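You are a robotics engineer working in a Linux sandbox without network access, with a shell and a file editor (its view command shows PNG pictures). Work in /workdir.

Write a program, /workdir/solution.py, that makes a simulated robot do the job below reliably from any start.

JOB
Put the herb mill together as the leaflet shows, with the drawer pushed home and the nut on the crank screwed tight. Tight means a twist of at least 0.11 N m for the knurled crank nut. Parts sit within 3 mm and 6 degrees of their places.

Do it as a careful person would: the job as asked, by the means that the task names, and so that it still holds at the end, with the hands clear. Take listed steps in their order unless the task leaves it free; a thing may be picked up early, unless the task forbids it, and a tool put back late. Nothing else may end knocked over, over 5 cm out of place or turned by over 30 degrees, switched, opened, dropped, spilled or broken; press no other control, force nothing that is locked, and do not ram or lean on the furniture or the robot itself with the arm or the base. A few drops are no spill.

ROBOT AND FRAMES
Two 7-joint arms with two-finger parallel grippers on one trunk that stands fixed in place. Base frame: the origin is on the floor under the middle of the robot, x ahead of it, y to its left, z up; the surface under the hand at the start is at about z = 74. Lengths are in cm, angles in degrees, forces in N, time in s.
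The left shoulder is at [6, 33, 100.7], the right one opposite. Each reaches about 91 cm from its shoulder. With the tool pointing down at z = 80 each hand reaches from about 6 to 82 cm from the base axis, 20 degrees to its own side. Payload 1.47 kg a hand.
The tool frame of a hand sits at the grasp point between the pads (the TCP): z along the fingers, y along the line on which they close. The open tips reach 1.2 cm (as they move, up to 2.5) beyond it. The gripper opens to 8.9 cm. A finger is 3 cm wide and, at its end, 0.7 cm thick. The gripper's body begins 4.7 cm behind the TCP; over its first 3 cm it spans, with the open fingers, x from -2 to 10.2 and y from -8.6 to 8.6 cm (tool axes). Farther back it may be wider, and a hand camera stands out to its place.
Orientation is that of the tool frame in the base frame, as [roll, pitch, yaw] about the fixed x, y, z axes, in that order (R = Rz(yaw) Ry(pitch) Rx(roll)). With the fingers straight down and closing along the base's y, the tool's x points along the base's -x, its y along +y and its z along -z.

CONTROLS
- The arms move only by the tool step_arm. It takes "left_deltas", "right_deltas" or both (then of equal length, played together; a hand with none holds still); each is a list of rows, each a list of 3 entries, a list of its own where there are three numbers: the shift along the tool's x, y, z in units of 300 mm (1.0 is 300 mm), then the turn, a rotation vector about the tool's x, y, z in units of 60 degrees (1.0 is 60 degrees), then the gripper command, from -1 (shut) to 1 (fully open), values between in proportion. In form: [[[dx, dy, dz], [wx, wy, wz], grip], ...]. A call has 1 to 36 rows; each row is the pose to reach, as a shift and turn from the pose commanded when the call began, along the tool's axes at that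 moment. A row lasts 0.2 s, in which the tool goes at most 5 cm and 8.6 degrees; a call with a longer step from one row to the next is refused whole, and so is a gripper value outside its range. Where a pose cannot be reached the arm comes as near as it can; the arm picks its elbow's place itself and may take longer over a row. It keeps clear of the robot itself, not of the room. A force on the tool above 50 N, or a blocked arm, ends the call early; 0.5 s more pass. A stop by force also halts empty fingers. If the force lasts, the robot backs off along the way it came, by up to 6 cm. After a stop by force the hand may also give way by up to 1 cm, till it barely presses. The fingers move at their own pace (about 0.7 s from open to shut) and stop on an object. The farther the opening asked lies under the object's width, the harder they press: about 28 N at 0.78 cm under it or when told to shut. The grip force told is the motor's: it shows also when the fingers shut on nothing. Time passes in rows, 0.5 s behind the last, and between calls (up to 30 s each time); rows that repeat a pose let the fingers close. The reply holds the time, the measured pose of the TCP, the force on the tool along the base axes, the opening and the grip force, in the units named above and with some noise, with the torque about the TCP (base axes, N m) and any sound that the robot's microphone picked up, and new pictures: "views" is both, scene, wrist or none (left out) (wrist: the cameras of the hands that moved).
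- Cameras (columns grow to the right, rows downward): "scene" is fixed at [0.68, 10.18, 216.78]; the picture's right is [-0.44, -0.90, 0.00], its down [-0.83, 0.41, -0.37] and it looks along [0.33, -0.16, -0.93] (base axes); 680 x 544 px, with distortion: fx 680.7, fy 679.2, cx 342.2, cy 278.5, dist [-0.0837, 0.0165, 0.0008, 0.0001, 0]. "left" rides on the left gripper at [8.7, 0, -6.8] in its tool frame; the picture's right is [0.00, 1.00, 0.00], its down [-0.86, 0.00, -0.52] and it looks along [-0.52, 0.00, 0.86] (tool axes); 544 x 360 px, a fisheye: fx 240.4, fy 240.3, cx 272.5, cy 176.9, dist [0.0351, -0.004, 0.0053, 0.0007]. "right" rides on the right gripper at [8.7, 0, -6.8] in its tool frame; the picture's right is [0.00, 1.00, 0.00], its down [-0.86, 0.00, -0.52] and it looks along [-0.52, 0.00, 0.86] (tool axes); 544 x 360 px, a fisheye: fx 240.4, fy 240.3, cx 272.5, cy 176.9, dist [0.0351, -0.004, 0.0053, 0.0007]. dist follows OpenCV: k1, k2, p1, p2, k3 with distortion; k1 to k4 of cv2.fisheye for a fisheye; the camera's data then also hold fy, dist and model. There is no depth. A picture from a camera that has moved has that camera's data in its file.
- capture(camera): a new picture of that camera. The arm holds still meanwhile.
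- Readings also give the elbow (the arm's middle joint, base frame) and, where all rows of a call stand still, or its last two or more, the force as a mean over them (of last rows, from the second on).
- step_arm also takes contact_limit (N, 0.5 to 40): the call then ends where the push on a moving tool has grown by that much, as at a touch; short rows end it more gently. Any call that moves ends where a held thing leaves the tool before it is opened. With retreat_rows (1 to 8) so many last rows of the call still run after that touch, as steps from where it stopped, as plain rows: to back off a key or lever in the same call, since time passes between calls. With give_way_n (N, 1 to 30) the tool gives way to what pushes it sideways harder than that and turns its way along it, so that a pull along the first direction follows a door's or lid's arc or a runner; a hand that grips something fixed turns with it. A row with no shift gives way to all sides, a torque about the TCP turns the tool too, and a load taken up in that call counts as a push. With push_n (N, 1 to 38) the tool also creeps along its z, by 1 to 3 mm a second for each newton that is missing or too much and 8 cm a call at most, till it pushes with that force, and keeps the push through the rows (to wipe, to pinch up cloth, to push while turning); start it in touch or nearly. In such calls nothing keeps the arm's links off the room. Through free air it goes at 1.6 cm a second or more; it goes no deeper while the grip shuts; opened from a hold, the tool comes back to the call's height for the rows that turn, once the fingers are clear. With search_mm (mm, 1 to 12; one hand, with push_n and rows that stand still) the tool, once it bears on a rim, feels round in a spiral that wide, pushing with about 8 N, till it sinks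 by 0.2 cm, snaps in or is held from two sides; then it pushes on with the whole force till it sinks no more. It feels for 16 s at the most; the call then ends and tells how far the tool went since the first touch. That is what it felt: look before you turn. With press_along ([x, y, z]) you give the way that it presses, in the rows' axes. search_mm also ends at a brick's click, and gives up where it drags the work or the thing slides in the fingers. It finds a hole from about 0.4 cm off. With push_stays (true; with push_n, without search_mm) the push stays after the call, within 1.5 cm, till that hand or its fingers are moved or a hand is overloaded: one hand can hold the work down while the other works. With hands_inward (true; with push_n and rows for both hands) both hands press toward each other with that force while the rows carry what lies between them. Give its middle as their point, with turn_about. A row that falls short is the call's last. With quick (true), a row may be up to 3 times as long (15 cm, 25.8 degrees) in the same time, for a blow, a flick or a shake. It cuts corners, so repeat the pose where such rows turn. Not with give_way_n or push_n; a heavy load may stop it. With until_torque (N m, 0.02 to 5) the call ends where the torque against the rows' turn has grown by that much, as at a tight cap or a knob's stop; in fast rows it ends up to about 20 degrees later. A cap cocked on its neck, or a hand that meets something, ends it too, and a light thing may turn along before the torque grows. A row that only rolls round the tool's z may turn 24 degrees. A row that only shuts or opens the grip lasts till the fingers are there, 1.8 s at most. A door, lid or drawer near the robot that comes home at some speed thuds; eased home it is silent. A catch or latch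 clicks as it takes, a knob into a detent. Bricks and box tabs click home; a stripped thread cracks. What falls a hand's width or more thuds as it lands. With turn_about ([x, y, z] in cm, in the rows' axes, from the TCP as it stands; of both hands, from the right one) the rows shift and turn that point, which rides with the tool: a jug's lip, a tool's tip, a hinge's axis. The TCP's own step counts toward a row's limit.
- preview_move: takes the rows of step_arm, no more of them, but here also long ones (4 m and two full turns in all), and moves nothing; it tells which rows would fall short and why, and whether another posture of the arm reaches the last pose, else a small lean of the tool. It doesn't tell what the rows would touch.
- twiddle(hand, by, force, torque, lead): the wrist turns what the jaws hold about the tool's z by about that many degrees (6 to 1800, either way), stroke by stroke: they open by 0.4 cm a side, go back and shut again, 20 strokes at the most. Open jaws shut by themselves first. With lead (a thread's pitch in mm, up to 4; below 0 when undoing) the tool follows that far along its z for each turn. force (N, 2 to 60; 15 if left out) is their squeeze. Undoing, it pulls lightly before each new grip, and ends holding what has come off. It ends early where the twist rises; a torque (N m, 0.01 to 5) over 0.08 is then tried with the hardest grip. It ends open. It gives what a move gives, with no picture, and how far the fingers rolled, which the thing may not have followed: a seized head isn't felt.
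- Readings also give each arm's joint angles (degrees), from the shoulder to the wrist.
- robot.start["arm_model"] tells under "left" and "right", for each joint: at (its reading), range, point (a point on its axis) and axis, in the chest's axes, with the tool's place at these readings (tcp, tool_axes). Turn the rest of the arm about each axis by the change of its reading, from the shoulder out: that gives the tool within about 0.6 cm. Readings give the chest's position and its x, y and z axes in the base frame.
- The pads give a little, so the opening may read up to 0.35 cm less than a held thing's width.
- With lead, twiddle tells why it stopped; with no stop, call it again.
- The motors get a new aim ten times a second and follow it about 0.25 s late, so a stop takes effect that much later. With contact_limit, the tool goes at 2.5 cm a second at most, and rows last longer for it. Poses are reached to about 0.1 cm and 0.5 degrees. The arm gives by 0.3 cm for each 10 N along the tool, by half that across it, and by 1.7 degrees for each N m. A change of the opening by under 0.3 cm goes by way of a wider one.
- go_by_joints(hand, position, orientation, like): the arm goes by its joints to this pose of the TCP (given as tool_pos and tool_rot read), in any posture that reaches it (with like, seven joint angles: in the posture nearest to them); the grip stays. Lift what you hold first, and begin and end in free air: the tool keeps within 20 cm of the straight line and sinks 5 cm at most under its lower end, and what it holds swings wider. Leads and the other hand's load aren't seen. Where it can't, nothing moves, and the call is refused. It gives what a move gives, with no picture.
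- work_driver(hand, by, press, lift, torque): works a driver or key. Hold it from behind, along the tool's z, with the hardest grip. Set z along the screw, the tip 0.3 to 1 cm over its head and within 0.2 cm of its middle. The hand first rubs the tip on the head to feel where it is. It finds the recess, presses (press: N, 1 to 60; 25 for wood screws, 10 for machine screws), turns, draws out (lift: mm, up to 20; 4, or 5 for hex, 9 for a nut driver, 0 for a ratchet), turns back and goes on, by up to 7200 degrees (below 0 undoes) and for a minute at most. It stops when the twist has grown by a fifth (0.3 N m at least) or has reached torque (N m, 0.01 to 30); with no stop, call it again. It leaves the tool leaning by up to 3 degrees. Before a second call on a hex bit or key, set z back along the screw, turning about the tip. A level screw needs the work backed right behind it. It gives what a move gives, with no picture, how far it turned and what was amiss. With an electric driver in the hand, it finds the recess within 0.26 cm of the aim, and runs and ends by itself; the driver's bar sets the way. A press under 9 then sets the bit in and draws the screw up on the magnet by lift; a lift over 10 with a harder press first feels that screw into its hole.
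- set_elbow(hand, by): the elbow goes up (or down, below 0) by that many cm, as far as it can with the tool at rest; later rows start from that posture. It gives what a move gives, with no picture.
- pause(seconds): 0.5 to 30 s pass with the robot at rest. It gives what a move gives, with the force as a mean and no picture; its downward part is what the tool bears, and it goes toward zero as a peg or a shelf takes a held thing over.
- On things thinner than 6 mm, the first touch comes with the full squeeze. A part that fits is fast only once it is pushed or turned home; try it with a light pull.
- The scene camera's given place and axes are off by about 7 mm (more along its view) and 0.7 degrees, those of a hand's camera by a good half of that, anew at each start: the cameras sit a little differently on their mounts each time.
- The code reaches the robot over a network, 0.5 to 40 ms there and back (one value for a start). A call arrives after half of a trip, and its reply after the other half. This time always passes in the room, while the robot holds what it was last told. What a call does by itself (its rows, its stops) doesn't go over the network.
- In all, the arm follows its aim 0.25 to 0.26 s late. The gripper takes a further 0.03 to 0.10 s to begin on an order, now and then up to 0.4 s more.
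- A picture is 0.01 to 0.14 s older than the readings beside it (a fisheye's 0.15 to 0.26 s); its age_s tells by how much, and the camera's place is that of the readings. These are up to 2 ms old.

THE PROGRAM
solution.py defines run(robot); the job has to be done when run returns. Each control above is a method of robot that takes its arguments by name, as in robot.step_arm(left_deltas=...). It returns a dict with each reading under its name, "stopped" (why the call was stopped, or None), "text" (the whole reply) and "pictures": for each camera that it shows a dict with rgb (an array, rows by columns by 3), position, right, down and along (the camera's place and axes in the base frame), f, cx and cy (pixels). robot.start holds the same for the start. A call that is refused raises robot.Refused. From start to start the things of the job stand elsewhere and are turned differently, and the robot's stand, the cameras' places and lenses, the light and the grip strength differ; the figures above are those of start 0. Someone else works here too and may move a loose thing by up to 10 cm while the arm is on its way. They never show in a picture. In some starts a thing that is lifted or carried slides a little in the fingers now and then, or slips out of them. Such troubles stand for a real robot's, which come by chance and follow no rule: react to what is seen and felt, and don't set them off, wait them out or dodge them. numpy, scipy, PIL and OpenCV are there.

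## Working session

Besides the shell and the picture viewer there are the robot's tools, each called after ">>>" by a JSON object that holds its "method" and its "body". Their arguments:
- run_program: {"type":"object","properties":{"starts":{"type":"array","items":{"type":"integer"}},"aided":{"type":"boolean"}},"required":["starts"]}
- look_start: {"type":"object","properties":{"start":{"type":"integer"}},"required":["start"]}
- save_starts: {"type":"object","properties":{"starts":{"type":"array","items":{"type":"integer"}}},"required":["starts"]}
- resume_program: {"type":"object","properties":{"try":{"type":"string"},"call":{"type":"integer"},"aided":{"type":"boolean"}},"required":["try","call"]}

Start 0 reads:
time: 0.0
left_tool_pos: [45.66, 7.61, 103.64]
left_tool_rot: [180.0, 0.0, 180.0]
left_ft_force: [0.4, 0.0, 0.0]
left_ft_torque: [-0.01, 0.02, 0.02]
left_grip_width: 8.9
left_gripper_force: 0.1
left_joint angles: [27.9, -1.6, 4.7, 107.2, 0.1, 74.3, -147.4]
left_elbow: [9.48, 30.67, 130.27]
right_tool_pos: [36.01, -29.03, 110.95]
right_tool_rot: [179.9, 0.1, -179.9]
right_ft_force: [-0.3, 0.5, -0.1]
right_ft_torque: [0.0, -0.02, 0.0]
right_grip_width: 8.87
right_gripper_force: 0.1
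right_joint angles: [74.6, -50.5, -38.1, 121.3, -29.0, 100.7, -137.9]
right_elbow: [3.94, -53.24, 122.6]
chest position: [-0.0, 0.01, 100.7]
chest axes: [[1.0, 0.0004, 0.0], [-0.0004, 1.0, 0.0], [0.0, 0.0, 1.0]]
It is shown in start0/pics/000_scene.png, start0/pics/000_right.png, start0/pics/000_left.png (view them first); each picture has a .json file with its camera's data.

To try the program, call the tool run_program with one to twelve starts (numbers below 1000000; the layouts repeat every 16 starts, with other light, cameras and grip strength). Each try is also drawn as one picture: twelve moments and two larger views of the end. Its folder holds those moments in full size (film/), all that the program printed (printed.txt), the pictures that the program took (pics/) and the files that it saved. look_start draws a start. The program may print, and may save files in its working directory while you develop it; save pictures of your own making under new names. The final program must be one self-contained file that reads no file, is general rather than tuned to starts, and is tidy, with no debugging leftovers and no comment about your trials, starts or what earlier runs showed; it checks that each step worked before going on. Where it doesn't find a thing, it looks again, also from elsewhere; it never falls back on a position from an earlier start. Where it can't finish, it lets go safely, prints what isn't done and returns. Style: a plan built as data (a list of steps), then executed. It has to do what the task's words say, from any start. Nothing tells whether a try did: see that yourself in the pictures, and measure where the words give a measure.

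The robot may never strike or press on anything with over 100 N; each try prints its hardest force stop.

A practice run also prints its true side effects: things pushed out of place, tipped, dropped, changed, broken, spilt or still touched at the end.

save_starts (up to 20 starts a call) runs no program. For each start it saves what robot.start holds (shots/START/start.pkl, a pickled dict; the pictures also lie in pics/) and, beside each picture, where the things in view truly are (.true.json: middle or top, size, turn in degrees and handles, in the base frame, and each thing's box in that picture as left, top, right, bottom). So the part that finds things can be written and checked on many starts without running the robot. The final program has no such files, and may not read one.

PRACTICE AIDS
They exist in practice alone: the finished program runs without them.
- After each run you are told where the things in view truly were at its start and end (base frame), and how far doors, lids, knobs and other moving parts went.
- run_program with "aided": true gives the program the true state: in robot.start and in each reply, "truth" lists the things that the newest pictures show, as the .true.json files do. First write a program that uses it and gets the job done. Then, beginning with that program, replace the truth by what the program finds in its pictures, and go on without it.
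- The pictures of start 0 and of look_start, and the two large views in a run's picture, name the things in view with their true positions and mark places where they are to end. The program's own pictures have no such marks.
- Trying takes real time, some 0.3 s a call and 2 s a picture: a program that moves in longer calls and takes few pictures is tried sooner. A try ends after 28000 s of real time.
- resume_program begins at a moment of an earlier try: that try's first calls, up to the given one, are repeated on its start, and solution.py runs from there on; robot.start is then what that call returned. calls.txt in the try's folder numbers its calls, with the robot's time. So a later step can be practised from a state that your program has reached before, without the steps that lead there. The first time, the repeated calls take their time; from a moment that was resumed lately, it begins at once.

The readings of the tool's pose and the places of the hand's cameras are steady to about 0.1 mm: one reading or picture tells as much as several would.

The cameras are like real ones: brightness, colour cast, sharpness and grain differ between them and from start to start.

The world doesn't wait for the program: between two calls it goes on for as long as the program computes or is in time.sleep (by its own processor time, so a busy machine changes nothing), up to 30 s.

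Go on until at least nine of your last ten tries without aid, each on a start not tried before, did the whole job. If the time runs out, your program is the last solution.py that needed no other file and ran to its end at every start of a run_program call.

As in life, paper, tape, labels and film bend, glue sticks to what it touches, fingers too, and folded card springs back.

```bash
cd /workdir; ls -laR . | head -50; cat start0/pics/*.json; nproc; free -g; python3 -c "import cv2, numpy, scipy; print(cv2.__version__, numpy.__version__, scipy.__version__)"; python3 --version
```

```text
.:
total 16
drwxr-xr-x  4 agent agent 4096 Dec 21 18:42 .
drwxr-xr-x 22 root  root  4096 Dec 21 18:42 ..
drwxr-xr-x  2 agent agent 4096 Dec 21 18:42 pics
drwxr-xr-x  3 agent agent 4096 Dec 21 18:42 start0

./pics:
total 8
drwxr-xr-x 2 agent agent 4096 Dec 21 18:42 .
drwxr-xr-x 4 agent agent 4096 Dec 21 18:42 ..

./start0:
total 12
drwxr-xr-x 3 agent agent 4096 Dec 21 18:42 .
drwxr-xr-x 4 agent agent 4096 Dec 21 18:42 ..
drwxr-xr-x 2 agent agent 4096 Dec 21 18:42 pics

./start0/pics:
total 948
drwxr-xr-x 2 agent agent   4096 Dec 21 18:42 .
drwxr-xr-x 3 agent agent   4096 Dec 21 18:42 ..
-rw-r--r-- 1 agent agent    268 Jan  1  1970 000_left.json
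-rw-r--r-- 1 agent agent 239463 Jan  1  1970 000_left.png
-rw-r--r-- 1 agent agent    270 Jan  1  1970 000_right.json
-rw-r--r-- 1 agent agent 257848 Jan  1  1970 000_right.png
-rw-r--r-- 1 agent agent    274 Jan  1  1970 000_scene.json
-rw-r--r-- 1 agent agent 447153 Jan  1  1970 000_scene.png
{"position": [36.96, 7.47, 110.42], "right": [-0.0005, 1.0, 0.0013], "down": [0.8562, -0.0002, 0.5166], "along": [0.5166, 0.0013, -0.8562], "f": 240.4, "cx": 272.5, "cy": 176.9, "fy": 240.3, "dist": [0.0351, -0.004, 0.0053, 0.0007], "model": "fisheye", "age_s": 0.205}{"position": [27.33, -29.08, 117.68], "right": [-0.0011, 1.0, 0.0025], "down": [0.8558, -0.0004, 0.5174], "along": [0.5174, 0.0027, -0.8558], "f": 240.4, "cx": 272.5, "cy": 176.9, "fy": 240.3, "dist": [0.0351, -0.004, 0.0053, 0.0007], "model": "fisheye", "age_s": 0.213}{"position": [0.68, 10.18, 216.78], "right": [-0.4387, -0.8986, 0.0], "down": [-0.8342, 0.4072, -0.3719], "along": [0.3342, -0.1631, -0.9283], "f": 680.7, "cx": 342.2, "cy": 278.5, "fy": 679.2, "dist": [-0.0837, 0.0165, 0.0008, 0.0001, 0], "model": "radial", "age_s": 0.047}2
               total        used        free      shared  buff/cache   available
Mem:               3           0           3           0           0           3
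Swap:              0           0           0
4.12.0 2.3.5 1.16.1
Python 3.13.15
```

View /workdir/start0/pics/000_scene.png

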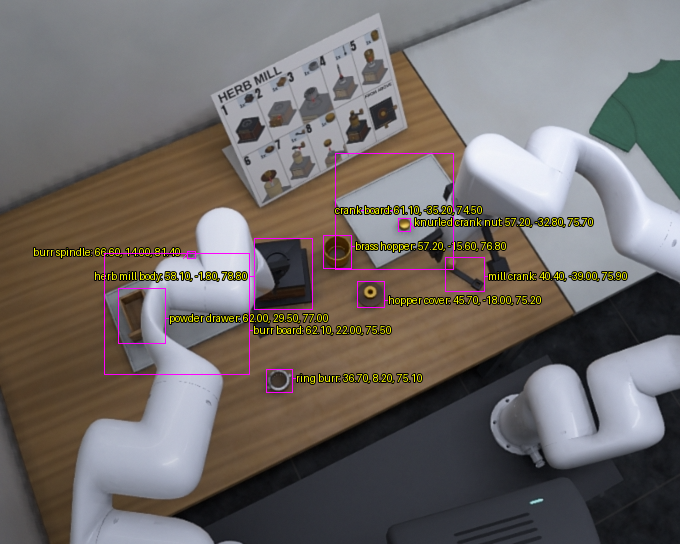

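View /workdir/start0/pics/000_right.png

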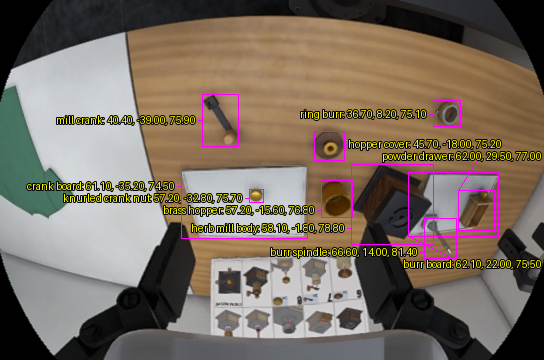

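View /workdir/start0/pics/000_left.png

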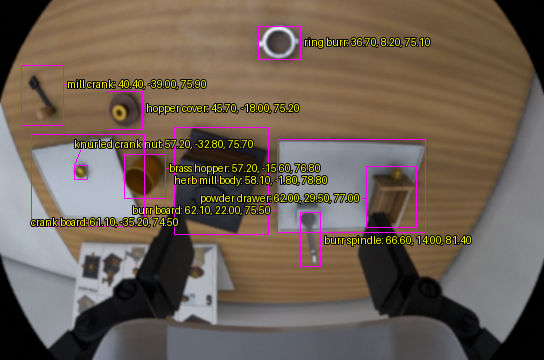

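>>> {"method": "save_starts", "body": {"starts": [0,1,2,3,4,5,6,7,8,9,10,11,12,13,14,15]}}

```text
shots/0: start.pkl, pics/000_scene.true.json, pics/000_right.true.json, pics/000_left.true.json
shots/1: start.pkl, pics/000_scene.true.json, pics/000_right.true.json, pics/000_left.true.json
shots/2: start.pkl, pics/000_scene.true.json, pics/000_right.true.json, pics/000_left.true.json
shots/3: start.pkl, pics/000_scene.true.json, pics/000_right.true.json, pics/000_left.true.json
shots/4: start.pkl, pics/000_scene.true.json, pics/000_right.true.json, pics/000_left.true.json
shots/5: start.pkl, pics/000_scene.true.json, pics/000_right.true.json, pics/000_left.true.json
shots/6: start.pkl, pics/000_scene.true.json, pics/000_right.true.json, pics/000_left.true.json
shots/7: start.pkl, pics/000_scene.true.json, pics/000_right.true.json, pics/000_left.true.json
shots/8: start.pkl, pics/000_scene.true.json, pics/000_right.true.json, pics/000_left.true.json
shots/9: start.pkl, pics/000_scene.true.json, pics/000_right.true.json, pics/000_left.true.json
shots/10: start.pkl, pics/000_scene.true.json, pics/000_right.true.json, pics/000_left.true.json
shots/11: start.pkl, pics/000_scene.true.json, pics/000_right.true.json, pics/000_left.true.json
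shots/12: start.pkl, pics/000_scene.true.json, pics/000_right.true.json, pics/000_left.true.json
shots/13: start.pkl, pics/000_scene.true.json, pics/000_right.true.json, pics/000_left.true.json
shots/14: start.pkl, pics/000_scene.true.json, pics/000_right.true.json, pics/000_left.true.json
shots/15: start.pkl, pics/000_scene.true.json, pics/000_right.true.json, pics/000_left.true.json
```

```bash
cd /workdir; ls -R shots/0; cat shots/0/pics/000_scene.true.json; python3 -c "
import pickle
d=pickle.load(open('shots/0/start.pkl','rb'))
for k,v in d.items():
    if k=='pictures':
        for c,p in v.items(): print(c,{kk:(vv if kk!='rgb' else vv.shape) for kk,vv in p.items()})
    else: print(k,repr(v))
"
```

```text
shots/0:
pics
start.pkl

shots/0/pics:
000_left.json
000_left.png
000_left.true.json
000_right.json
000_right.png
000_right.true.json
000_scene.json
000_scene.png
000_scene.true.json
{"time_s": 0.0, "things": [{"name": "herb mill body", "centre": [58.1, -1.8, 78.8], "size": [13.2, 13.2, 9.7], "yaw": 71.0, "tilt": 0, "foot_top_z": [74.0, 83.7], "box": [254, 238, 312, 309]}, {"name": "powder drawer", "centre": [62.0, 29.5, 77.0], "size": [7.2, 12.2, 4.4], "yaw": -90.0, "tilt": 0, "foot_top_z": [74.8, 79.2], "box": [118, 288, 165, 343]}, {"name": "ring burr", "centre": [36.7, 8.2, 75.1], "size": [5.7, 4.5, 2.2], "yaw": -85.0, "tilt": 0, "foot_top_z": [74.0, 76.2], "box": [266, 369, 292, 392]}, {"name": "burr spindle", "centre": [66.6, 14.0, 81.4], "size": [2.9, 2.9, 12.9], "yaw": -90.0, "tilt": 0, "foot_top_z": [75.0, 87.9], "box": [187, 251, 195, 258]}, {"name": "brass hopper", "centre": [57.2, -15.6, 76.8], "size": [5.9, 5.9, 5.6], "yaw": -14.0, "tilt": 0, "foot_top_z": [74.0, 79.6], "box": [323, 235, 351, 268]}, {"name": "hopper cover", "centre": [45.7, -18.0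, 75.2], "size": [5.9, 5.9, 2.4], "yaw": 97.0, "tilt": 0, "foot_top_z": [74.0, 76.4], "box": [357, 281, 384, 307]}, {"name": "mill crank", "centre": [40.4, -39.0, 75.9], "size": [9.6, 2.4, 3.8], "yaw": 28.0, "tilt": 0, "foot_top_z": [74.0, 77.8], "box": [445, 257, 484, 291]}, {"name": "knurled crank nut", "centre": [57.2, -32.8, 75.7], "size": [2.8, 2.8, 1.8], "yaw": 138.0, "tilt": 0, "foot_top_z": [74.8, 76.6], "box": [398, 218, 410, 231]}, {"name": "burr board", "centre": [62.1, 22.0, 75.5], "size": [27.0, 20.0, 3.0], "yaw": -90.0, "tilt": 0, "foot_top_z": [74.0, 77.0], "box": [104, 253, 249, 374]}, {"name": "crank board", "centre": [61.1, -35.2, 74.5], "size": [27.0, 20.0, 1.1], "yaw": -87.0, "tilt": 0, "foot_top_z": [74.0, 75.1], "box": [335, 153, 453, 269]}]}stopped None
text 'time: 0.0\nleft_tool_pos: [45.66, 7.61, 103.64]\nleft_tool_rot: [180.0, 0.0, 180.0]\nleft_ft_force: [0.4, 0.0, 0.0]\nleft_ft_torque: [-0.01, 0.02, 0.02]\nleft_grip_width: 8.9\nleft_gripper_force: 0.1\nleft_joint angles: [27.9, -1.6, 4.7, 107.2, 0.1, 74.3, -147.4]\nleft_elbow: [9.48, 30.67, 130.27]\nright_tool_pos: [36.01, -29.03, 110.95]\nright_tool_rot: [179.9, 0.1, -179.9]\nright_ft_force: [-0.3, 0.5, -0.1]\nright_ft_torque: [0.0, -0.02, 0.0]\nright_grip_width: 8.87\nright_gripper_force: 0.1\nright_joint angles: [74.6, -50.5, -38.1, 121.3, -29.0, 100.7, -137.9]\nright_elbow: [3.94, -53.24, 122.6]\nchest position: [-0.0, 0.01, 100.7]\nchest axes: [[1.0, 0.0004, 0.0], [-0.0004, 1.0, 0.0], [0.0, 0.0, 1.0]]'
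time 0.0
left_tool_pos [45.66, 7.61, 103.64]
left_tool_rot [180.0, 0.0, 180.0]
left_ft_force [0.4, 0.0, 0.0]
left_ft_torque [-0.01, 0.02, 0.02]
left_grip_width 8.9
left_gripper_force 0.1
left_joint angles [27.9, -1.6, 4.7, 107.2, 0.1, 74.3, -147.4]
left_elbow [9.48, 30.67, 130.27]
right_tool_pos [36.01, -29.03, 110.95]
right_tool_rot [179.9, 0.1, -179.9]
right_ft_force [-0.3, 0.5, -0.1]
right_ft_torque [0.0, -0.02, 0.0]
right_grip_width 8.87
right_gripper_force 0.1
right_joint angles [74.6, -50.5, -38.1, 121.3, -29.0, 100.7, -137.9]
right_elbow [3.94, -53.24, 122.6]
chest position [-0.0, 0.01, 100.7]
chest axes [[1.0, 0.0004, 0.0], [-0.0004, 1.0, 0.0], [0.0, 0.0, 1.0]]
scene {'position': array([  0.68,  10.18, 216.78]), 'right': array([-0.4387, -0.8986,  0.    ]), 'down': array([-0.8342,  0.4072, -0.3719]), 'along': array([ 0.3342, -0.1631, -0.9283]), 'f': 680.7, 'cx': 342.2, 'cy': 278.5, 'fy': 679.2, 'dist': array([-0.0837,  0.0165,  0.0008,  0.0001,  0.    ]), 'model': 'radial', 'age_s': 0.047, 'rgb': (544, 680, 3)}
right {'position': array([ 27.33, -29.08, 117.68]), 'right': array([-0.0011,  1.    ,  0.0025]), 'down': array([ 8.558e-01, -4.000e-04,  5.174e-01]), 'along': array([ 0.5174,  0.0027, -0.8558]), 'f': 240.4, 'cx': 272.5, 'cy': 176.9, 'fy': 240.3, 'dist': array([ 0.0351, -0.004 ,  0.0053,  0.0007]), 'model': 'fisheye', 'age_s': 0.213, 'rgb': (360, 544, 3)}
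left {'position': array([ 36.96,   7.47, 110.42]), 'right': array([-5.0e-04,  1.0e+00,  1.3e-03]), 'down': array([ 8.562e-01, -2.000e-04,  5.166e-01]), 'along': array([ 0.5166,  0.0013, -0.8562]), 'f': 240.4, 'cx': 272.5, 'cy': 176.9, 'fy': 240.3, 'dist': array([ 0.0351, -0.004 ,  0.0053,  0.0007]), 'model': 'fisheye', 'age_s': 0.205, 'rgb': (360, 544, 3)}
arm_model {'left': {'at': [27.91, -1.56, 4.7, 107.24, 0.13, 74.32, -147.39], 'range': [[-175.0, 175.0], [-116.0, 118.0], [-175.0, 175.0], [-3.0, 181.0], [-175.0, 175.0], [-95.0, 178.0], [-175.0, 175.0]], 'point': [[6.0, 33.0, 0.0], [6.0, 33.0, 0.0], [5.3, 33.37, 29.29], [9.72, 30.54, 29.43], [39.26, 11.64, 27.63], [39.26, 11.64, 27.63], [45.66, 7.55, 17.93]], 'axis': [[0.0, 0.0, -1.0], [0.4682, 0.8836, 0.0], [0.024, -0.0127, -0.9996], [0.539, 0.8423, 0.0022], [-0.8113, 0.5184, 0.2703], [0.5385, 0.8426, 0.0001], [0.0, -0.0001, 1.0]], 'slides': [False, False, False, False, False, False, False], 'tcp': [45.66, 7.55, 2.95], 'tool_axes': [[-1.0, -0.0004, 0.0], [-0.0004, 1.0, 0.0001], [0.0, 0.0001, -1.0]]}, 'right': {'at': [74.61, -50.46, -38.11, 121.29, -28.97, 100.74, -137.92], 'range': [[-175.0, 175.0], [-116.0, 118.0], [-175.0, 175.0], [-3.0, 181.0], [-175.0, 175.0], [-95.0, 178.0], [-175.0, 175.0]], 'point': [[6.0, -33.0, 0.0], [6.0, -33.0, 0.0], [0.0, -54.79, 18.65], [3.83, -53.11, 21.84], [30.35, -34.18, 34.93], [30.35, -34.18, 34.93], [35.99, -29.07, 25.24]], 'axis': [[0.0, 0.0, 1.0], [-0.9642, 0.2653, 0.0], [-0.2046, -0.7436, 0.6366], [-0.6544, 0.5876, 0.476], [0.7283, 0.659, 0.1879], [-0.671, 0.7415, 0.0003], [0.001, 0.0014, -1.0]], 'slides': [False, False, False, False, False, False, False], 'tcp': [36.01, -29.05, 10.26], 'tool_axes': [[-1.0, -0.001, -0.001], [-0.001, 1.0, 0.0014], [0.001, 0.0014, -1.0]]}}
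```

```bash
cd /workdir; python3 -c "
import json,pickle
for s in range(16):
    th={}
    for c in ['scene','left','right']:
        for t in json.load(open(f'shots/{s}/pics/000_{c}.true.json'))['things']: th[t['name']]=t
    d=pickle.load(open(f'shots/{s}/start.pkl','rb'))
    print('== start',s,d['left_tool_pos'],d['left_tool_rot'],d['right_tool_pos'],d['right_tool_rot'], d['chest position'], d['chest axes'][0], d['pictures']['scene']['position'])
    for n,t in th.items(): print('   ',n,t['centre'],t['size'],t['yaw'],t['tilt'],t['foot_top_z'],{k:v for k,v in t.items() if k not in ('name','centre','size','yaw','tilt','foot_top_z','box')})
"
python3 -c "
import cv2,numpy as np
for k in range(4):
    ims=[cv2.imread(f'shots/{s}/pics/000_scene.png') for s in range(4*k,4*k+4)]
    cv2.imwrite(f'/tmp/m{k}.png',np.vstack([np.hstack(ims[:2]),np.hstack(ims[2:])]))
"
```

```text
== start 0 [45.66, 7.61, 103.64] [180.0, 0.0, 180.0] [36.01, -29.03, 110.95] [179.9, 0.1, -179.9] [-0.0, 0.01, 100.7] [1.0, 0.0004, 0.0] [  0.68  10.18 216.78]
    herb mill body [58.1, -1.8, 78.8] [13.2, 13.2, 9.7] 71.0 0 [74.0, 83.7] {}
    powder drawer [62.0, 29.5, 77.0] [7.2, 12.2, 4.4] -90.0 0 [74.8, 79.2] {}
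    ring burr [36.7, 8.2, 75.1] [5.7, 4.5, 2.2] -85.0 0 [74.0, 76.2] {}
    burr spindle [66.6, 14.0, 81.4] [2.9, 2.9, 12.9] -90.0 0 [75.0, 87.9] {}
    brass hopper [57.2, -15.6, 76.8] [5.9, 5.9, 5.6] -14.0 0 [74.0, 79.6] {}
    hopper cover [45.7, -18.0, 75.2] [5.9, 5.9, 2.4] 97.0 0 [74.0, 76.4] {}
    mill crank [40.4, -39.0, 75.9] [9.6, 2.4, 3.8] 28.0 0 [74.0, 77.8] {}
    knurled crank nut [57.2, -32.8, 75.7] [2.8, 2.8, 1.8] 138.0 0 [74.8, 76.6] {}
    burr board [62.1, 22.0, 75.5] [27.0, 20.0, 3.0] -90.0 0 [74.0, 77.0] {}
    crank board [61.1, -35.2, 74.5] [27.0, 20.0, 1.1] -87.0 0 [74.0, 75.1] {}
== start 1 [43.97, 14.44, 105.71] [180.0, 0.0, 180.0] [34.56, -61.1, 112.24] [180.0, 0.0, -180.0] [0.01, -0.01, 100.71] [1.0, 0.0, 0.0] [ 32.05 -87.64 156.02]
    herb mill body [69.5, -0.9, 78.8] [13.2, 13.2, 9.7] -131.0 0 [74.0, 83.7] {}
    powder drawer [64.7, 31.3, 77.0] [7.2, 12.2, 4.4] -89.0 0 [74.8, 79.2] {}
    ring burr [76.4, 27.1, 75.8] [5.7, 4.5, 2.2] -9.0 16 [73.9, 77.7] {}
    burr spindle [69.6, 15.9, 81.4] [2.9, 2.9, 12.9] -89.0 0 [75.0, 87.9] {}
    brass hopper [53.6, -15.2, 76.8] [5.9, 5.9, 5.6] -85.0 0 [74.0, 79.6] {}
    hopper cover [77.6, -32.1, 75.2] [5.9, 5.9, 2.4] 82.0 0 [74.0, 76.4] {}
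    mill crank [77.0, -20.9, 75.9] [9.6, 2.4, 3.8] 91.0 0 [74.0, 77.8] {}
    knurled crank nut [72.1, -45.4, 75.7] [2.8, 2.8, 1.8] 132.0 0 [74.8, 76.6] {}
    burr board [64.9, 23.8, 75.5] [27.0, 20.0, 3.0] -89.0 0 [74.0, 77.0] {}
== start 2 [41.56, 20.36, 103.67] [180.0, 0.0, 180.0] [42.17, -19.08, 108.49] [-180.0, 0.0, 180.0] [-0.01, -0.0, 100.7] [1.0, 0.0004, 0.0] [ 32.38 -25.31 179.63]
    herb mill body [60.5, 0.1, 78.8] [13.2, 13.2, 9.7] 82.0 0 [74.0, 83.7] {}
    powder drawer [52.9, 37.5, 77.0] [7.2, 12.2, 4.4] -84.0 0 [74.8, 79.2] {}
    ring burr [70.5, 20.3, 75.1] [5.7, 4.5, 2.2] 121.0 0 [74.0, 76.2] {}
    burr spindle [59.1, 22.6, 81.4] [2.9, 2.9, 12.9] -84.0 0 [75.0, 87.9] {}
    brass hopper [62.6, -31.9, 77.6] [5.9, 5.9, 5.6] -40.0 0 [74.8, 80.4] {}
    hopper cover [69.1, -14.9, 75.2] [5.9, 5.9, 2.4] 143.0 0 [74.0, 76.4] {}
    mill crank [48.2, 6.0, 75.9] [9.6, 2.4, 3.8] 95.0 0 [74.0, 77.8] {}
    knurled crank nut [37.1, -31.1, 74.9] [2.8, 2.8, 1.8] -117.0 0 [74.0, 75.8] {}
    burr board [53.8, 30.1, 75.5] [27.0, 20.0, 3.0] -84.0 0 [74.0, 77.0] {}
    crank board [59.7, -34.4, 74.5] [27.0, 20.0, 1.1] -90.0 0 [74.0, 75.1] {}
== start 3 [41.1, 21.25, 105.61] [-180.0, 0.0, -179.9] [41.87, -19.7, 105.03] [-180.0, 0.1, -180.0] [0.0, -0.01, 100.7] [1.0, 0.0004, 0.0] [  7.17 -14.47 215.82]
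    herb mill body [58.5, -1.3, 78.8] [13.2, 13.2, 9.7] -86.0 0 [74.0, 83.7] {}
    powder drawer [67.6, 30.7, 77.0] [7.2, 12.2, 4.4] -72.0 0 [74.8, 79.2] {}
    ring burr [44.2, 8.5, 75.1] [5.7, 4.5, 2.2] -7.0 0 [74.0, 76.2] {}
    burr spindle [67.8, 19.7, 81.4] [2.9, 2.9, 12.9] -102.0 0 [75.0, 87.9] {}
    brass hopper [45.6, -3.6, 76.8] [5.9, 5.9, 5.6] 35.0 0 [74.0, 79.6] {}
    hopper cover [53.4, -38.9, 76.0] [5.9, 5.9, 2.4] -113.0 0 [74.8, 77.2] {}
    mill crank [72.7, 3.1, 75.9] [9.6, 2.4, 3.8] 97.0 0 [74.0, 77.8] {}
    knurled crank nut [51.1, -14.1, 74.9] [2.8, 2.8, 1.8] -33.0 0 [74.0, 75.8] {}
    crank board [59.4, -32.6, 74.5] [27.0, 20.0, 1.1] -96.0 0 [74.0, 75.1] {}
    burr board [65.1, 28.5, 75.5] [27.0, 20.0, 3.0] -102.0 0 [74.0, 77.0] {}
== start 4 [39.04, 2.78, 109.52] [180.0, 0.0, 180.0] [45.85, -41.37, 104.45] [180.0, 0.0, 180.0] [-0.0, 0.01, 100.71] [1.0, 0.0, 0.0] [ 25.08 -19.39 180.78]
    herb mill body [58.7, -3.8, 78.8] [13.2, 13.2, 9.7] -68.0 0 [74.0, 83.7] {}
    powder drawer [72.4, 2.4, 76.2] [7.2, 12.2, 4.4] -180.0 0 [74.0, 78.4] {}
    ring burr [42.8, -13.1, 75.1] [5.7, 4.5, 2.2] -1.0 0 [74.0, 76.2] {}
    burr spindle [67.7, 20.8, 81.4] [2.9, 2.9, 12.9] -65.0 0 [75.0, 87.9] {}
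    brass hopper [65.1, -18.9, 76.8] [5.9, 5.9, 5.6] 62.0 0 [74.0, 79.6] {}
    hopper cover [42.6, -27.6, 75.2] [5.9, 5.9, 2.4] 77.0 0 [74.0, 76.4] {}
    mill crank [38.7, -49.3, 75.9] [9.6, 2.4, 3.8] 32.0 0 [74.0, 77.8] {}
    knurled crank nut [66.2, -48.4, 75.7] [2.8, 2.8, 1.8] -65.0 0 [74.8, 76.6] {}
    crank board [61.8, -39.8, 74.5] [27.0, 20.0, 1.1] -90.0 0 [74.0, 75.1] {}
== start 5 [36.25, 14.77, 109.08] [-180.0, 0.0, 180.0] [43.4, -16.08, 103.56] [180.0, 0.0, 180.0] [0.02, 0.01, 100.68] [1.0, 0.0004, 0.0] [ 17.44   7.88 182.17]
    herb mill body [61.2, 15.0, 78.8] [13.2, 13.2, 9.7] -101.0 0 [74.0, 83.7] {}
    powder drawer [69.6, 51.0, 77.0] [7.2, 12.2, 4.4] -93.0 0 [74.8, 79.2] {}
    ring burr [74.4, 8.9, 75.1] [5.7, 4.5, 2.2] 103.0 0 [74.0, 76.2] {}
    burr spindle [73.3, 35.3, 81.4] [2.9, 2.9, 12.9] -93.0 0 [75.0, 87.9] {}
    brass hopper [68.4, -15.1, 77.6] [5.9, 5.9, 5.6] -77.0 0 [74.8, 80.4] {}
    hopper cover [71.9, 0.5, 75.2] [5.9, 5.9, 2.4] -5.0 0 [74.0, 76.4] {}
    mill crank [44.1, -0.6, 75.9] [9.6, 2.4, 3.8] -5.0 0 [74.0, 77.8] {}
    knurled crank nut [71.1, -29.3, 75.7] [2.8, 2.8, 1.8] -85.0 0 [74.8, 76.6] {}
    crank board [63.2, -18.6, 74.5] [27.0, 20.0, 1.1] -87.0 0 [74.0, 75.1] {}
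== start 6 [37.45, 11.47, 108.68] [180.0, 0.0, -180.0] [35.94, -15.58, 111.05] [-180.0, 0.0, -180.0] [0.01, -0.01, 100.7] [1.0, 0.0, 0.0] [ 38.71  12.85 186.21]
    herb mill body [53.5, -3.2, 78.8] [13.2, 13.2, 9.7] 51.0 0 [74.0, 83.7] {}
    powder drawer [59.4, 33.5, 77.0] [7.2, 12.2, 4.4] -92.0 0 [74.8, 79.2] {}
    ring burr [70.9, 22.3, 75.7] [5.7, 4.5, 2.2] -69.0 17 [73.7, 77.7] {}
    burr spindle [63.5, 17.8, 81.4] [2.9, 2.9, 12.9] -92.0 0 [75.0, 87.9] {}
    brass hopper [68.2, 5.1, 76.8] [5.9, 5.9, 5.6] 71.0 0 [74.0, 79.6] {}
    hopper cover [62.8, -28.6, 76.0] [5.9, 5.9, 2.4] 179.0 0 [74.8, 77.2] {}
    mill crank [43.8, -30.0, 75.9] [9.6, 2.4, 3.8] -47.0 0 [74.0, 77.8] {}
    knurled crank nut [61.9, -37.0, 75.7] [2.8, 2.8, 1.8] 74.0 0 [74.8, 76.6] {}
    burr board [59.3, 26.0, 75.5] [27.0, 20.0, 3.0] -92.0 0 [74.0, 77.0] {}
== start 7 [40.02, 23.19, 110.89] [180.0, 0.0, -179.9] [43.59, -15.6, 104.67] [180.0, 0.1, 180.0] [-0.01, 0.0, 100.7] [1.0, 0.0004, 0.0] [ 35.03   1.2  184.39]
    herb mill body [73.1, 17.4, 78.8] [13.2, 13.2, 9.7] -11.0 0 [74.0, 83.7] {}
    powder drawer [65.5, 53.6, 77.0] [7.2, 12.2, 4.4] 164.0 0 [74.8, 79.2] {}
    ring burr [54.1, 16.5, 75.1] [5.7, 4.5, 2.2] 104.0 0 [74.0, 76.2] {}
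    burr spindle [66.3, 36.7, 81.4] [2.9, 2.9, 12.9] -107.0 0 [75.0, 87.9] {}
    brass hopper [67.2, -18.8, 77.6] [5.9, 5.9, 5.6] -33.0 0 [74.8, 80.4] {}
    hopper cover [78.6, 3.8, 75.2] [5.9, 5.9, 2.4] 15.0 0 [74.0, 76.4] {}
    mill crank [61.2, -0.7, 75.9] [9.6, 2.4, 3.8] -107.0 0 [74.0, 77.8] {}
    knurled crank nut [73.0, -10.2, 75.7] [2.8, 2.8, 1.8] 174.0 0 [74.8, 76.6] {}
    crank board [71.0, -19.1, 74.5] [27.0, 20.0, 1.1] -106.0 0 [74.0, 75.1] {}
== start 8 [44.05, 29.84, 105.31] [-180.0, 0.0, -179.9] [45.54, -8.29, 101.74] [180.0, 0.0, -180.0] [-0.01, 0.0, 100.69] [1.0, 0.0004, 0.0] [ 16.55  18.76 219.69]
    herb mill body [42.6, 10.3, 78.8] [13.2, 13.2, 9.7] -112.0 0 [74.0, 83.7] {}
    powder drawer [63.7, 49.7, 77.0] [7.2, 12.2, 4.4] -88.0 0 [74.8, 79.2] {}
    ring burr [59.8, 17.5, 75.1] [5.7, 4.5, 2.2] -35.0 0 [74.0, 76.2] {}
    burr spindle [68.8, 34.4, 81.4] [2.9, 2.9, 12.9] -88.0 0 [75.0, 87.9] {}
    brass hopper [66.1, 5.7, 76.8] [5.9, 5.9, 5.6] -76.0 0 [74.0, 79.6] {}
    hopper cover [56.6, -26.5, 76.0] [5.9, 5.9, 2.4] -46.0 0 [74.8, 77.2] {}
    mill crank [41.2, -10.4, 75.9] [9.6, 2.4, 3.8] -119.0 0 [74.0, 77.8] {}
    knurled crank nut [74.0, -6.9, 74.9] [2.8, 2.8, 1.8] -76.0 0 [74.0, 75.8] {}
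    crank board [59.1, -16.8, 74.5] [27.0, 20.0, 1.1] -90.0 0 [74.0, 75.1] {}
    burr board [64.0, 42.2, 75.5] [27.0, 20.0, 3.0] -88.0 0 [74.0, 77.0] {}
== start 9 [46.27, -0.94, 108.4] [-180.0, 0.0, 180.0] [41.75, -43.4, 111.31] [-180.0, 0.0, -179.9] [-0.0, 0.0, 100.7] [1.0, 0.0004, 0.0] [  0.3   -4.52 219.01]
    herb mill body [65.8, -7.1, 78.8] [13.2, 13.2, 9.7] -58.0 0 [74.0, 83.7] {}
    powder drawer [57.7, 32.3, 77.0] [7.2, 12.2, 4.4] -152.0 0 [74.8, 79.2] {}
    ring burr [47.6, -6.1, 75.1] [5.7, 4.5, 2.2] 21.0 0 [74.0, 76.2] {}
    burr spindle [64.5, 17.7, 81.4] [2.9, 2.9, 12.9] -75.0 0 [75.0, 87.9] {}
    brass hopper [46.1, -52.1, 76.8] [5.9, 5.9, 5.6] -20.0 0 [74.0, 79.6] {}
    hopper cover [67.0, -39.0, 76.0] [5.9, 5.9, 2.4] -98.0 0 [74.8, 77.2] {}
    mill crank [61.2, -24.1, 76.7] [9.6, 2.4, 3.8] 140.0 0 [74.8, 78.6] {}
    knurled crank nut [43.0, -26.8, 74.9] [2.8, 2.8, 1.8] 20.0 0 [74.0, 75.8] {}
    crank board [62.2, -32.5, 74.5] [27.0, 20.0, 1.1] -90.0 0 [74.0, 75.1] {}
    burr board [58.1, 24.3, 75.5] [27.0, 20.0, 3.0] -75.0 0 [74.0, 77.0] {}
== start 10 [41.72, 20.07, 107.19] [180.0, 0.1, -180.0] [45.05, -10.68, 103.51] [-180.0, 0.0, -180.0] [-0.0, -0.03, 100.69] [1.0, 0.0, 0.0] [ 28.47 -18.66 184.67]
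    herb mill body [58.3, 15.9, 78.8] [13.2, 13.2, 9.7] -4.0 0 [74.0, 83.7] {}
    powder drawer [60.6, 48.8, 77.0] [7.2, 12.2, 4.4] 148.0 0 [74.8, 79.2] {}
    ring burr [60.2, 34.5, 75.9] [5.7, 4.5, 2.2] -68.0 0 [74.8, 77.0] {}
    burr spindle [67.6, 33.7, 81.4] [2.9, 2.9, 12.9] -88.0 0 [75.0, 87.9] {}
    brass hopper [61.8, 2.6, 76.8] [5.9, 5.9, 5.6] 2.0 0 [74.0, 79.6] {}
    hopper cover [66.1, -7.5, 76.0] [5.9, 5.9, 2.4] 25.0 0 [74.8, 77.2] {}
    mill crank [47.3, -34.5, 75.9] [9.6, 2.4, 3.8] 157.0 0 [74.0, 77.8] {}
    knurled crank nut [36.1, -18.6, 74.9] [2.8, 2.8, 1.8] -151.0 0 [74.0, 75.8] {}
    crank board [60.4, -17.1, 74.5] [27.0, 20.0, 1.1] -88.0 0 [74.0, 75.1] {}
    burr board [62.8, 41.6, 75.5] [27.0, 20.0, 3.0] -88.0 0 [74.0, 77.0] {}
== start 11 [38.48, 7.37, 111.95] [-180.0, 0.0, 180.0] [37.34, -27.34, 111.75] [180.0, 0.0, -180.0] [0.0, -0.01, 100.7] [1.0, 0.0004, 0.0] [  8.56  29.89 214.94]
    herb mill body [67.1, -8.1, 78.8] [13.2, 13.2, 9.7] -110.0 0 [74.0, 83.7] {}
    powder drawer [56.5, 31.0, 77.0] [7.2, 12.2, 4.4] -135.0 0 [74.8, 79.2] {}
    ring burr [48.7, 9.2, 75.7] [5.7, 4.5, 2.2] 0.0 18 [73.6, 77.8] {}
    burr spindle [62.7, 17.2, 81.4] [2.9, 2.9, 12.9] -82.0 0 [75.0, 87.9] {}
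    brass hopper [40.2, -21.6, 76.8] [5.9, 5.9, 5.6] -85.0 0 [74.0, 79.6] {}
    hopper cover [62.7, -38.1, 76.0] [5.9, 5.9, 2.4] -6.0 0 [74.8, 77.2] {}
    mill crank [36.4, -30.8, 75.9] [9.6, 2.4, 3.8] 7.0 0 [74.0, 77.8] {}
    knurled crank nut [56.2, -37.0, 75.7] [2.8, 2.8, 1.8] -126.0 0 [74.8, 76.6] {}
== start 12 [43.0, 17.1, 106.86] [-180.0, 0.0, -180.0] [43.69, -25.81, 107.68] [-180.0, 0.0, 180.0] [-0.01, -0.0, 100.69] [1.0, 0.0004, 0.0] [ 21.14  21.84 222.76]
    herb mill body [45.0, -0.4, 78.8] [13.2, 13.2, 9.7] -58.0 0 [74.0, 83.7] {}
    powder drawer [61.0, 34.2, 77.0] [7.2, 12.2, 4.4] -155.0 0 [74.8, 79.2] {}
    ring burr [75.3, 12.8, 75.1] [5.7, 4.5, 2.2] 1.0 0 [74.0, 76.2] {}
    burr spindle [63.3, 18.3, 81.4] [2.9, 2.9, 12.9] -90.0 0 [75.0, 87.9] {}
    brass hopper [41.2, -16.1, 76.8] [5.9, 5.9, 5.6] -106.0 0 [74.0, 79.6] {}
    hopper cover [66.8, -50.8, 75.2] [5.9, 5.9, 2.4] -153.0 0 [74.0, 76.4] {}
    mill crank [64.9, -19.9, 76.7] [9.6, 2.4, 3.8] 167.0 0 [74.8, 78.6] {}
    knurled crank nut [74.1, -40.4, 75.7] [2.8, 2.8, 1.8] -44.0 0 [74.8, 76.6] {}
    burr board [58.8, 26.4, 75.5] [27.0, 20.0, 3.0] -90.0 0 [74.0, 77.0] {}
    crank board [66.0, -31.2, 74.5] [27.0, 20.0, 1.1] -93.0 0 [74.0, 75.1] {}
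== start 13 [37.2, 27.54, 110.01] [-180.0, 0.0, 180.0] [43.79, -15.01, 106.4] [180.0, 0.1, -180.0] [-0.01, -0.01, 100.7] [1.0, 0.0004, 0.0] [ 39.74   5.09 185.3 ]
    herb mill body [71.4, 13.5, 78.8] [13.2, 13.2, 9.7] -151.0 0 [74.0, 83.7] {}
    powder drawer [65.2, 53.8, 77.0] [7.2, 12.2, 4.4] -105.0 0 [74.8, 79.2] {}
    ring burr [63.5, 33.0, 76.1] [5.7, 4.5, 2.2] -42.0 7 [74.6, 77.6] {}
    burr spindle [73.5, 37.9, 81.4] [2.9, 2.9, 12.9] -88.0 0 [75.0, 87.9] {}
    brass hopper [82.0, -17.6, 76.8] [5.9, 5.9, 5.6] -78.0 0 [74.0, 79.6] {}
    hopper cover [67.2, -17.9, 76.0] [5.9, 5.9, 2.4] -152.0 0 [74.8, 77.2] {}
    mill crank [52.0, 13.1, 75.9] [9.6, 2.4, 3.8] 23.0 0 [74.0, 77.8] {}
    knurled crank nut [52.4, -9.3, 74.9] [2.8, 2.8, 1.8] -27.0 0 [74.0, 75.8] {}
    crank board [68.3, -17.9, 74.5] [27.0, 20.0, 1.1] -91.0 0 [74.0, 75.1] {}
== start 14 [34.43, 18.65, 110.42] [-180.0, 0.0, 180.0] [43.84, -14.84, 103.2] [-180.0, 0.0, 180.0] [0.0, 0.01, 100.7] [1.0, 0.0004, 0.0] [ 41.92   8.08 178.6 ]
    herb mill body [70.7, 15.4, 78.8] [13.2, 13.2, 9.7] 68.0 0 [74.0, 83.7] {}
    powder drawer [51.4, 19.3, 76.2] [7.2, 12.2, 4.4] 10.0 0 [74.0, 78.4] {}
    ring burr [80.2, 29.4, 75.1] [5.7, 4.5, 2.2] -150.0 0 [74.0, 76.2] {}
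    burr spindle [68.6, 33.2, 81.4] [2.9, 2.9, 12.9] -90.0 0 [75.0, 87.9] {}
    brass hopper [59.9, -12.2, 77.6] [5.9, 5.9, 5.6] -50.0 0 [74.8, 80.4] {}
    hopper cover [76.7, -23.2, 75.5] [5.9, 5.9, 2.4] 166.0 6 [73.9, 77.0] {}
    mill crank [55.0, 6.1, 75.9] [9.6, 2.4, 3.8] -24.0 0 [74.0, 77.8] {}
    knurled crank nut [56.6, -24.8, 75.7] [2.8, 2.8, 1.8] -148.0 0 [74.8, 76.6] {}
    crank board [64.1, -20.8, 74.5] [27.0, 20.0, 1.1] -95.0 0 [74.0, 75.1] {}
== start 15 [40.07, 23.15, 105.13] [-180.0, 0.0, 180.0] [36.68, -13.74, 111.2] [-180.0, 0.1, -180.0] [0.01, -0.0, 100.7] [1.0, 0.0, 0.0] [ 31.71  30.62 188.25]
    herb mill body [54.9, 19.7, 78.8] [13.2, 13.2, 9.7] -165.0 0 [74.0, 83.7] {}
    powder drawer [59.7, 53.8, 77.0] [7.2, 12.2, 4.4] 70.0 0 [74.8, 79.2] {}
    ring burr [68.8, 15.3, 75.1] [5.7, 4.5, 2.2] -72.0 0 [74.0, 76.2] {}
    burr spindle [61.3, 40.3, 81.4] [2.9, 2.9, 12.9] -100.0 0 [75.0, 87.9] {}
    brass hopper [39.9, -19.7, 76.8] [5.9, 5.9, 5.6] 153.0 0 [74.0, 79.6] {}
    hopper cover [66.9, -24.4, 76.0] [5.9, 5.9, 2.4] -12.0 0 [74.8, 77.2] {}
    mill crank [57.5, -18.7, 76.7] [9.6, 2.4, 3.8] -36.0 0 [74.8, 78.6] {}
    knurled crank nut [60.4, 6.2, 74.9] [2.8, 2.8, 1.8] -132.0 0 [74.0, 75.8] {}
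    burr board [58.4, 48.9, 75.5] [27.0, 20.0, 3.0] -100.0 0 [74.0, 77.0] {}
    crank board [61.9, -13.2, 74.5] [27.0, 20.0, 1.1] -100.0 0 [74.0, 75.1] {}
```

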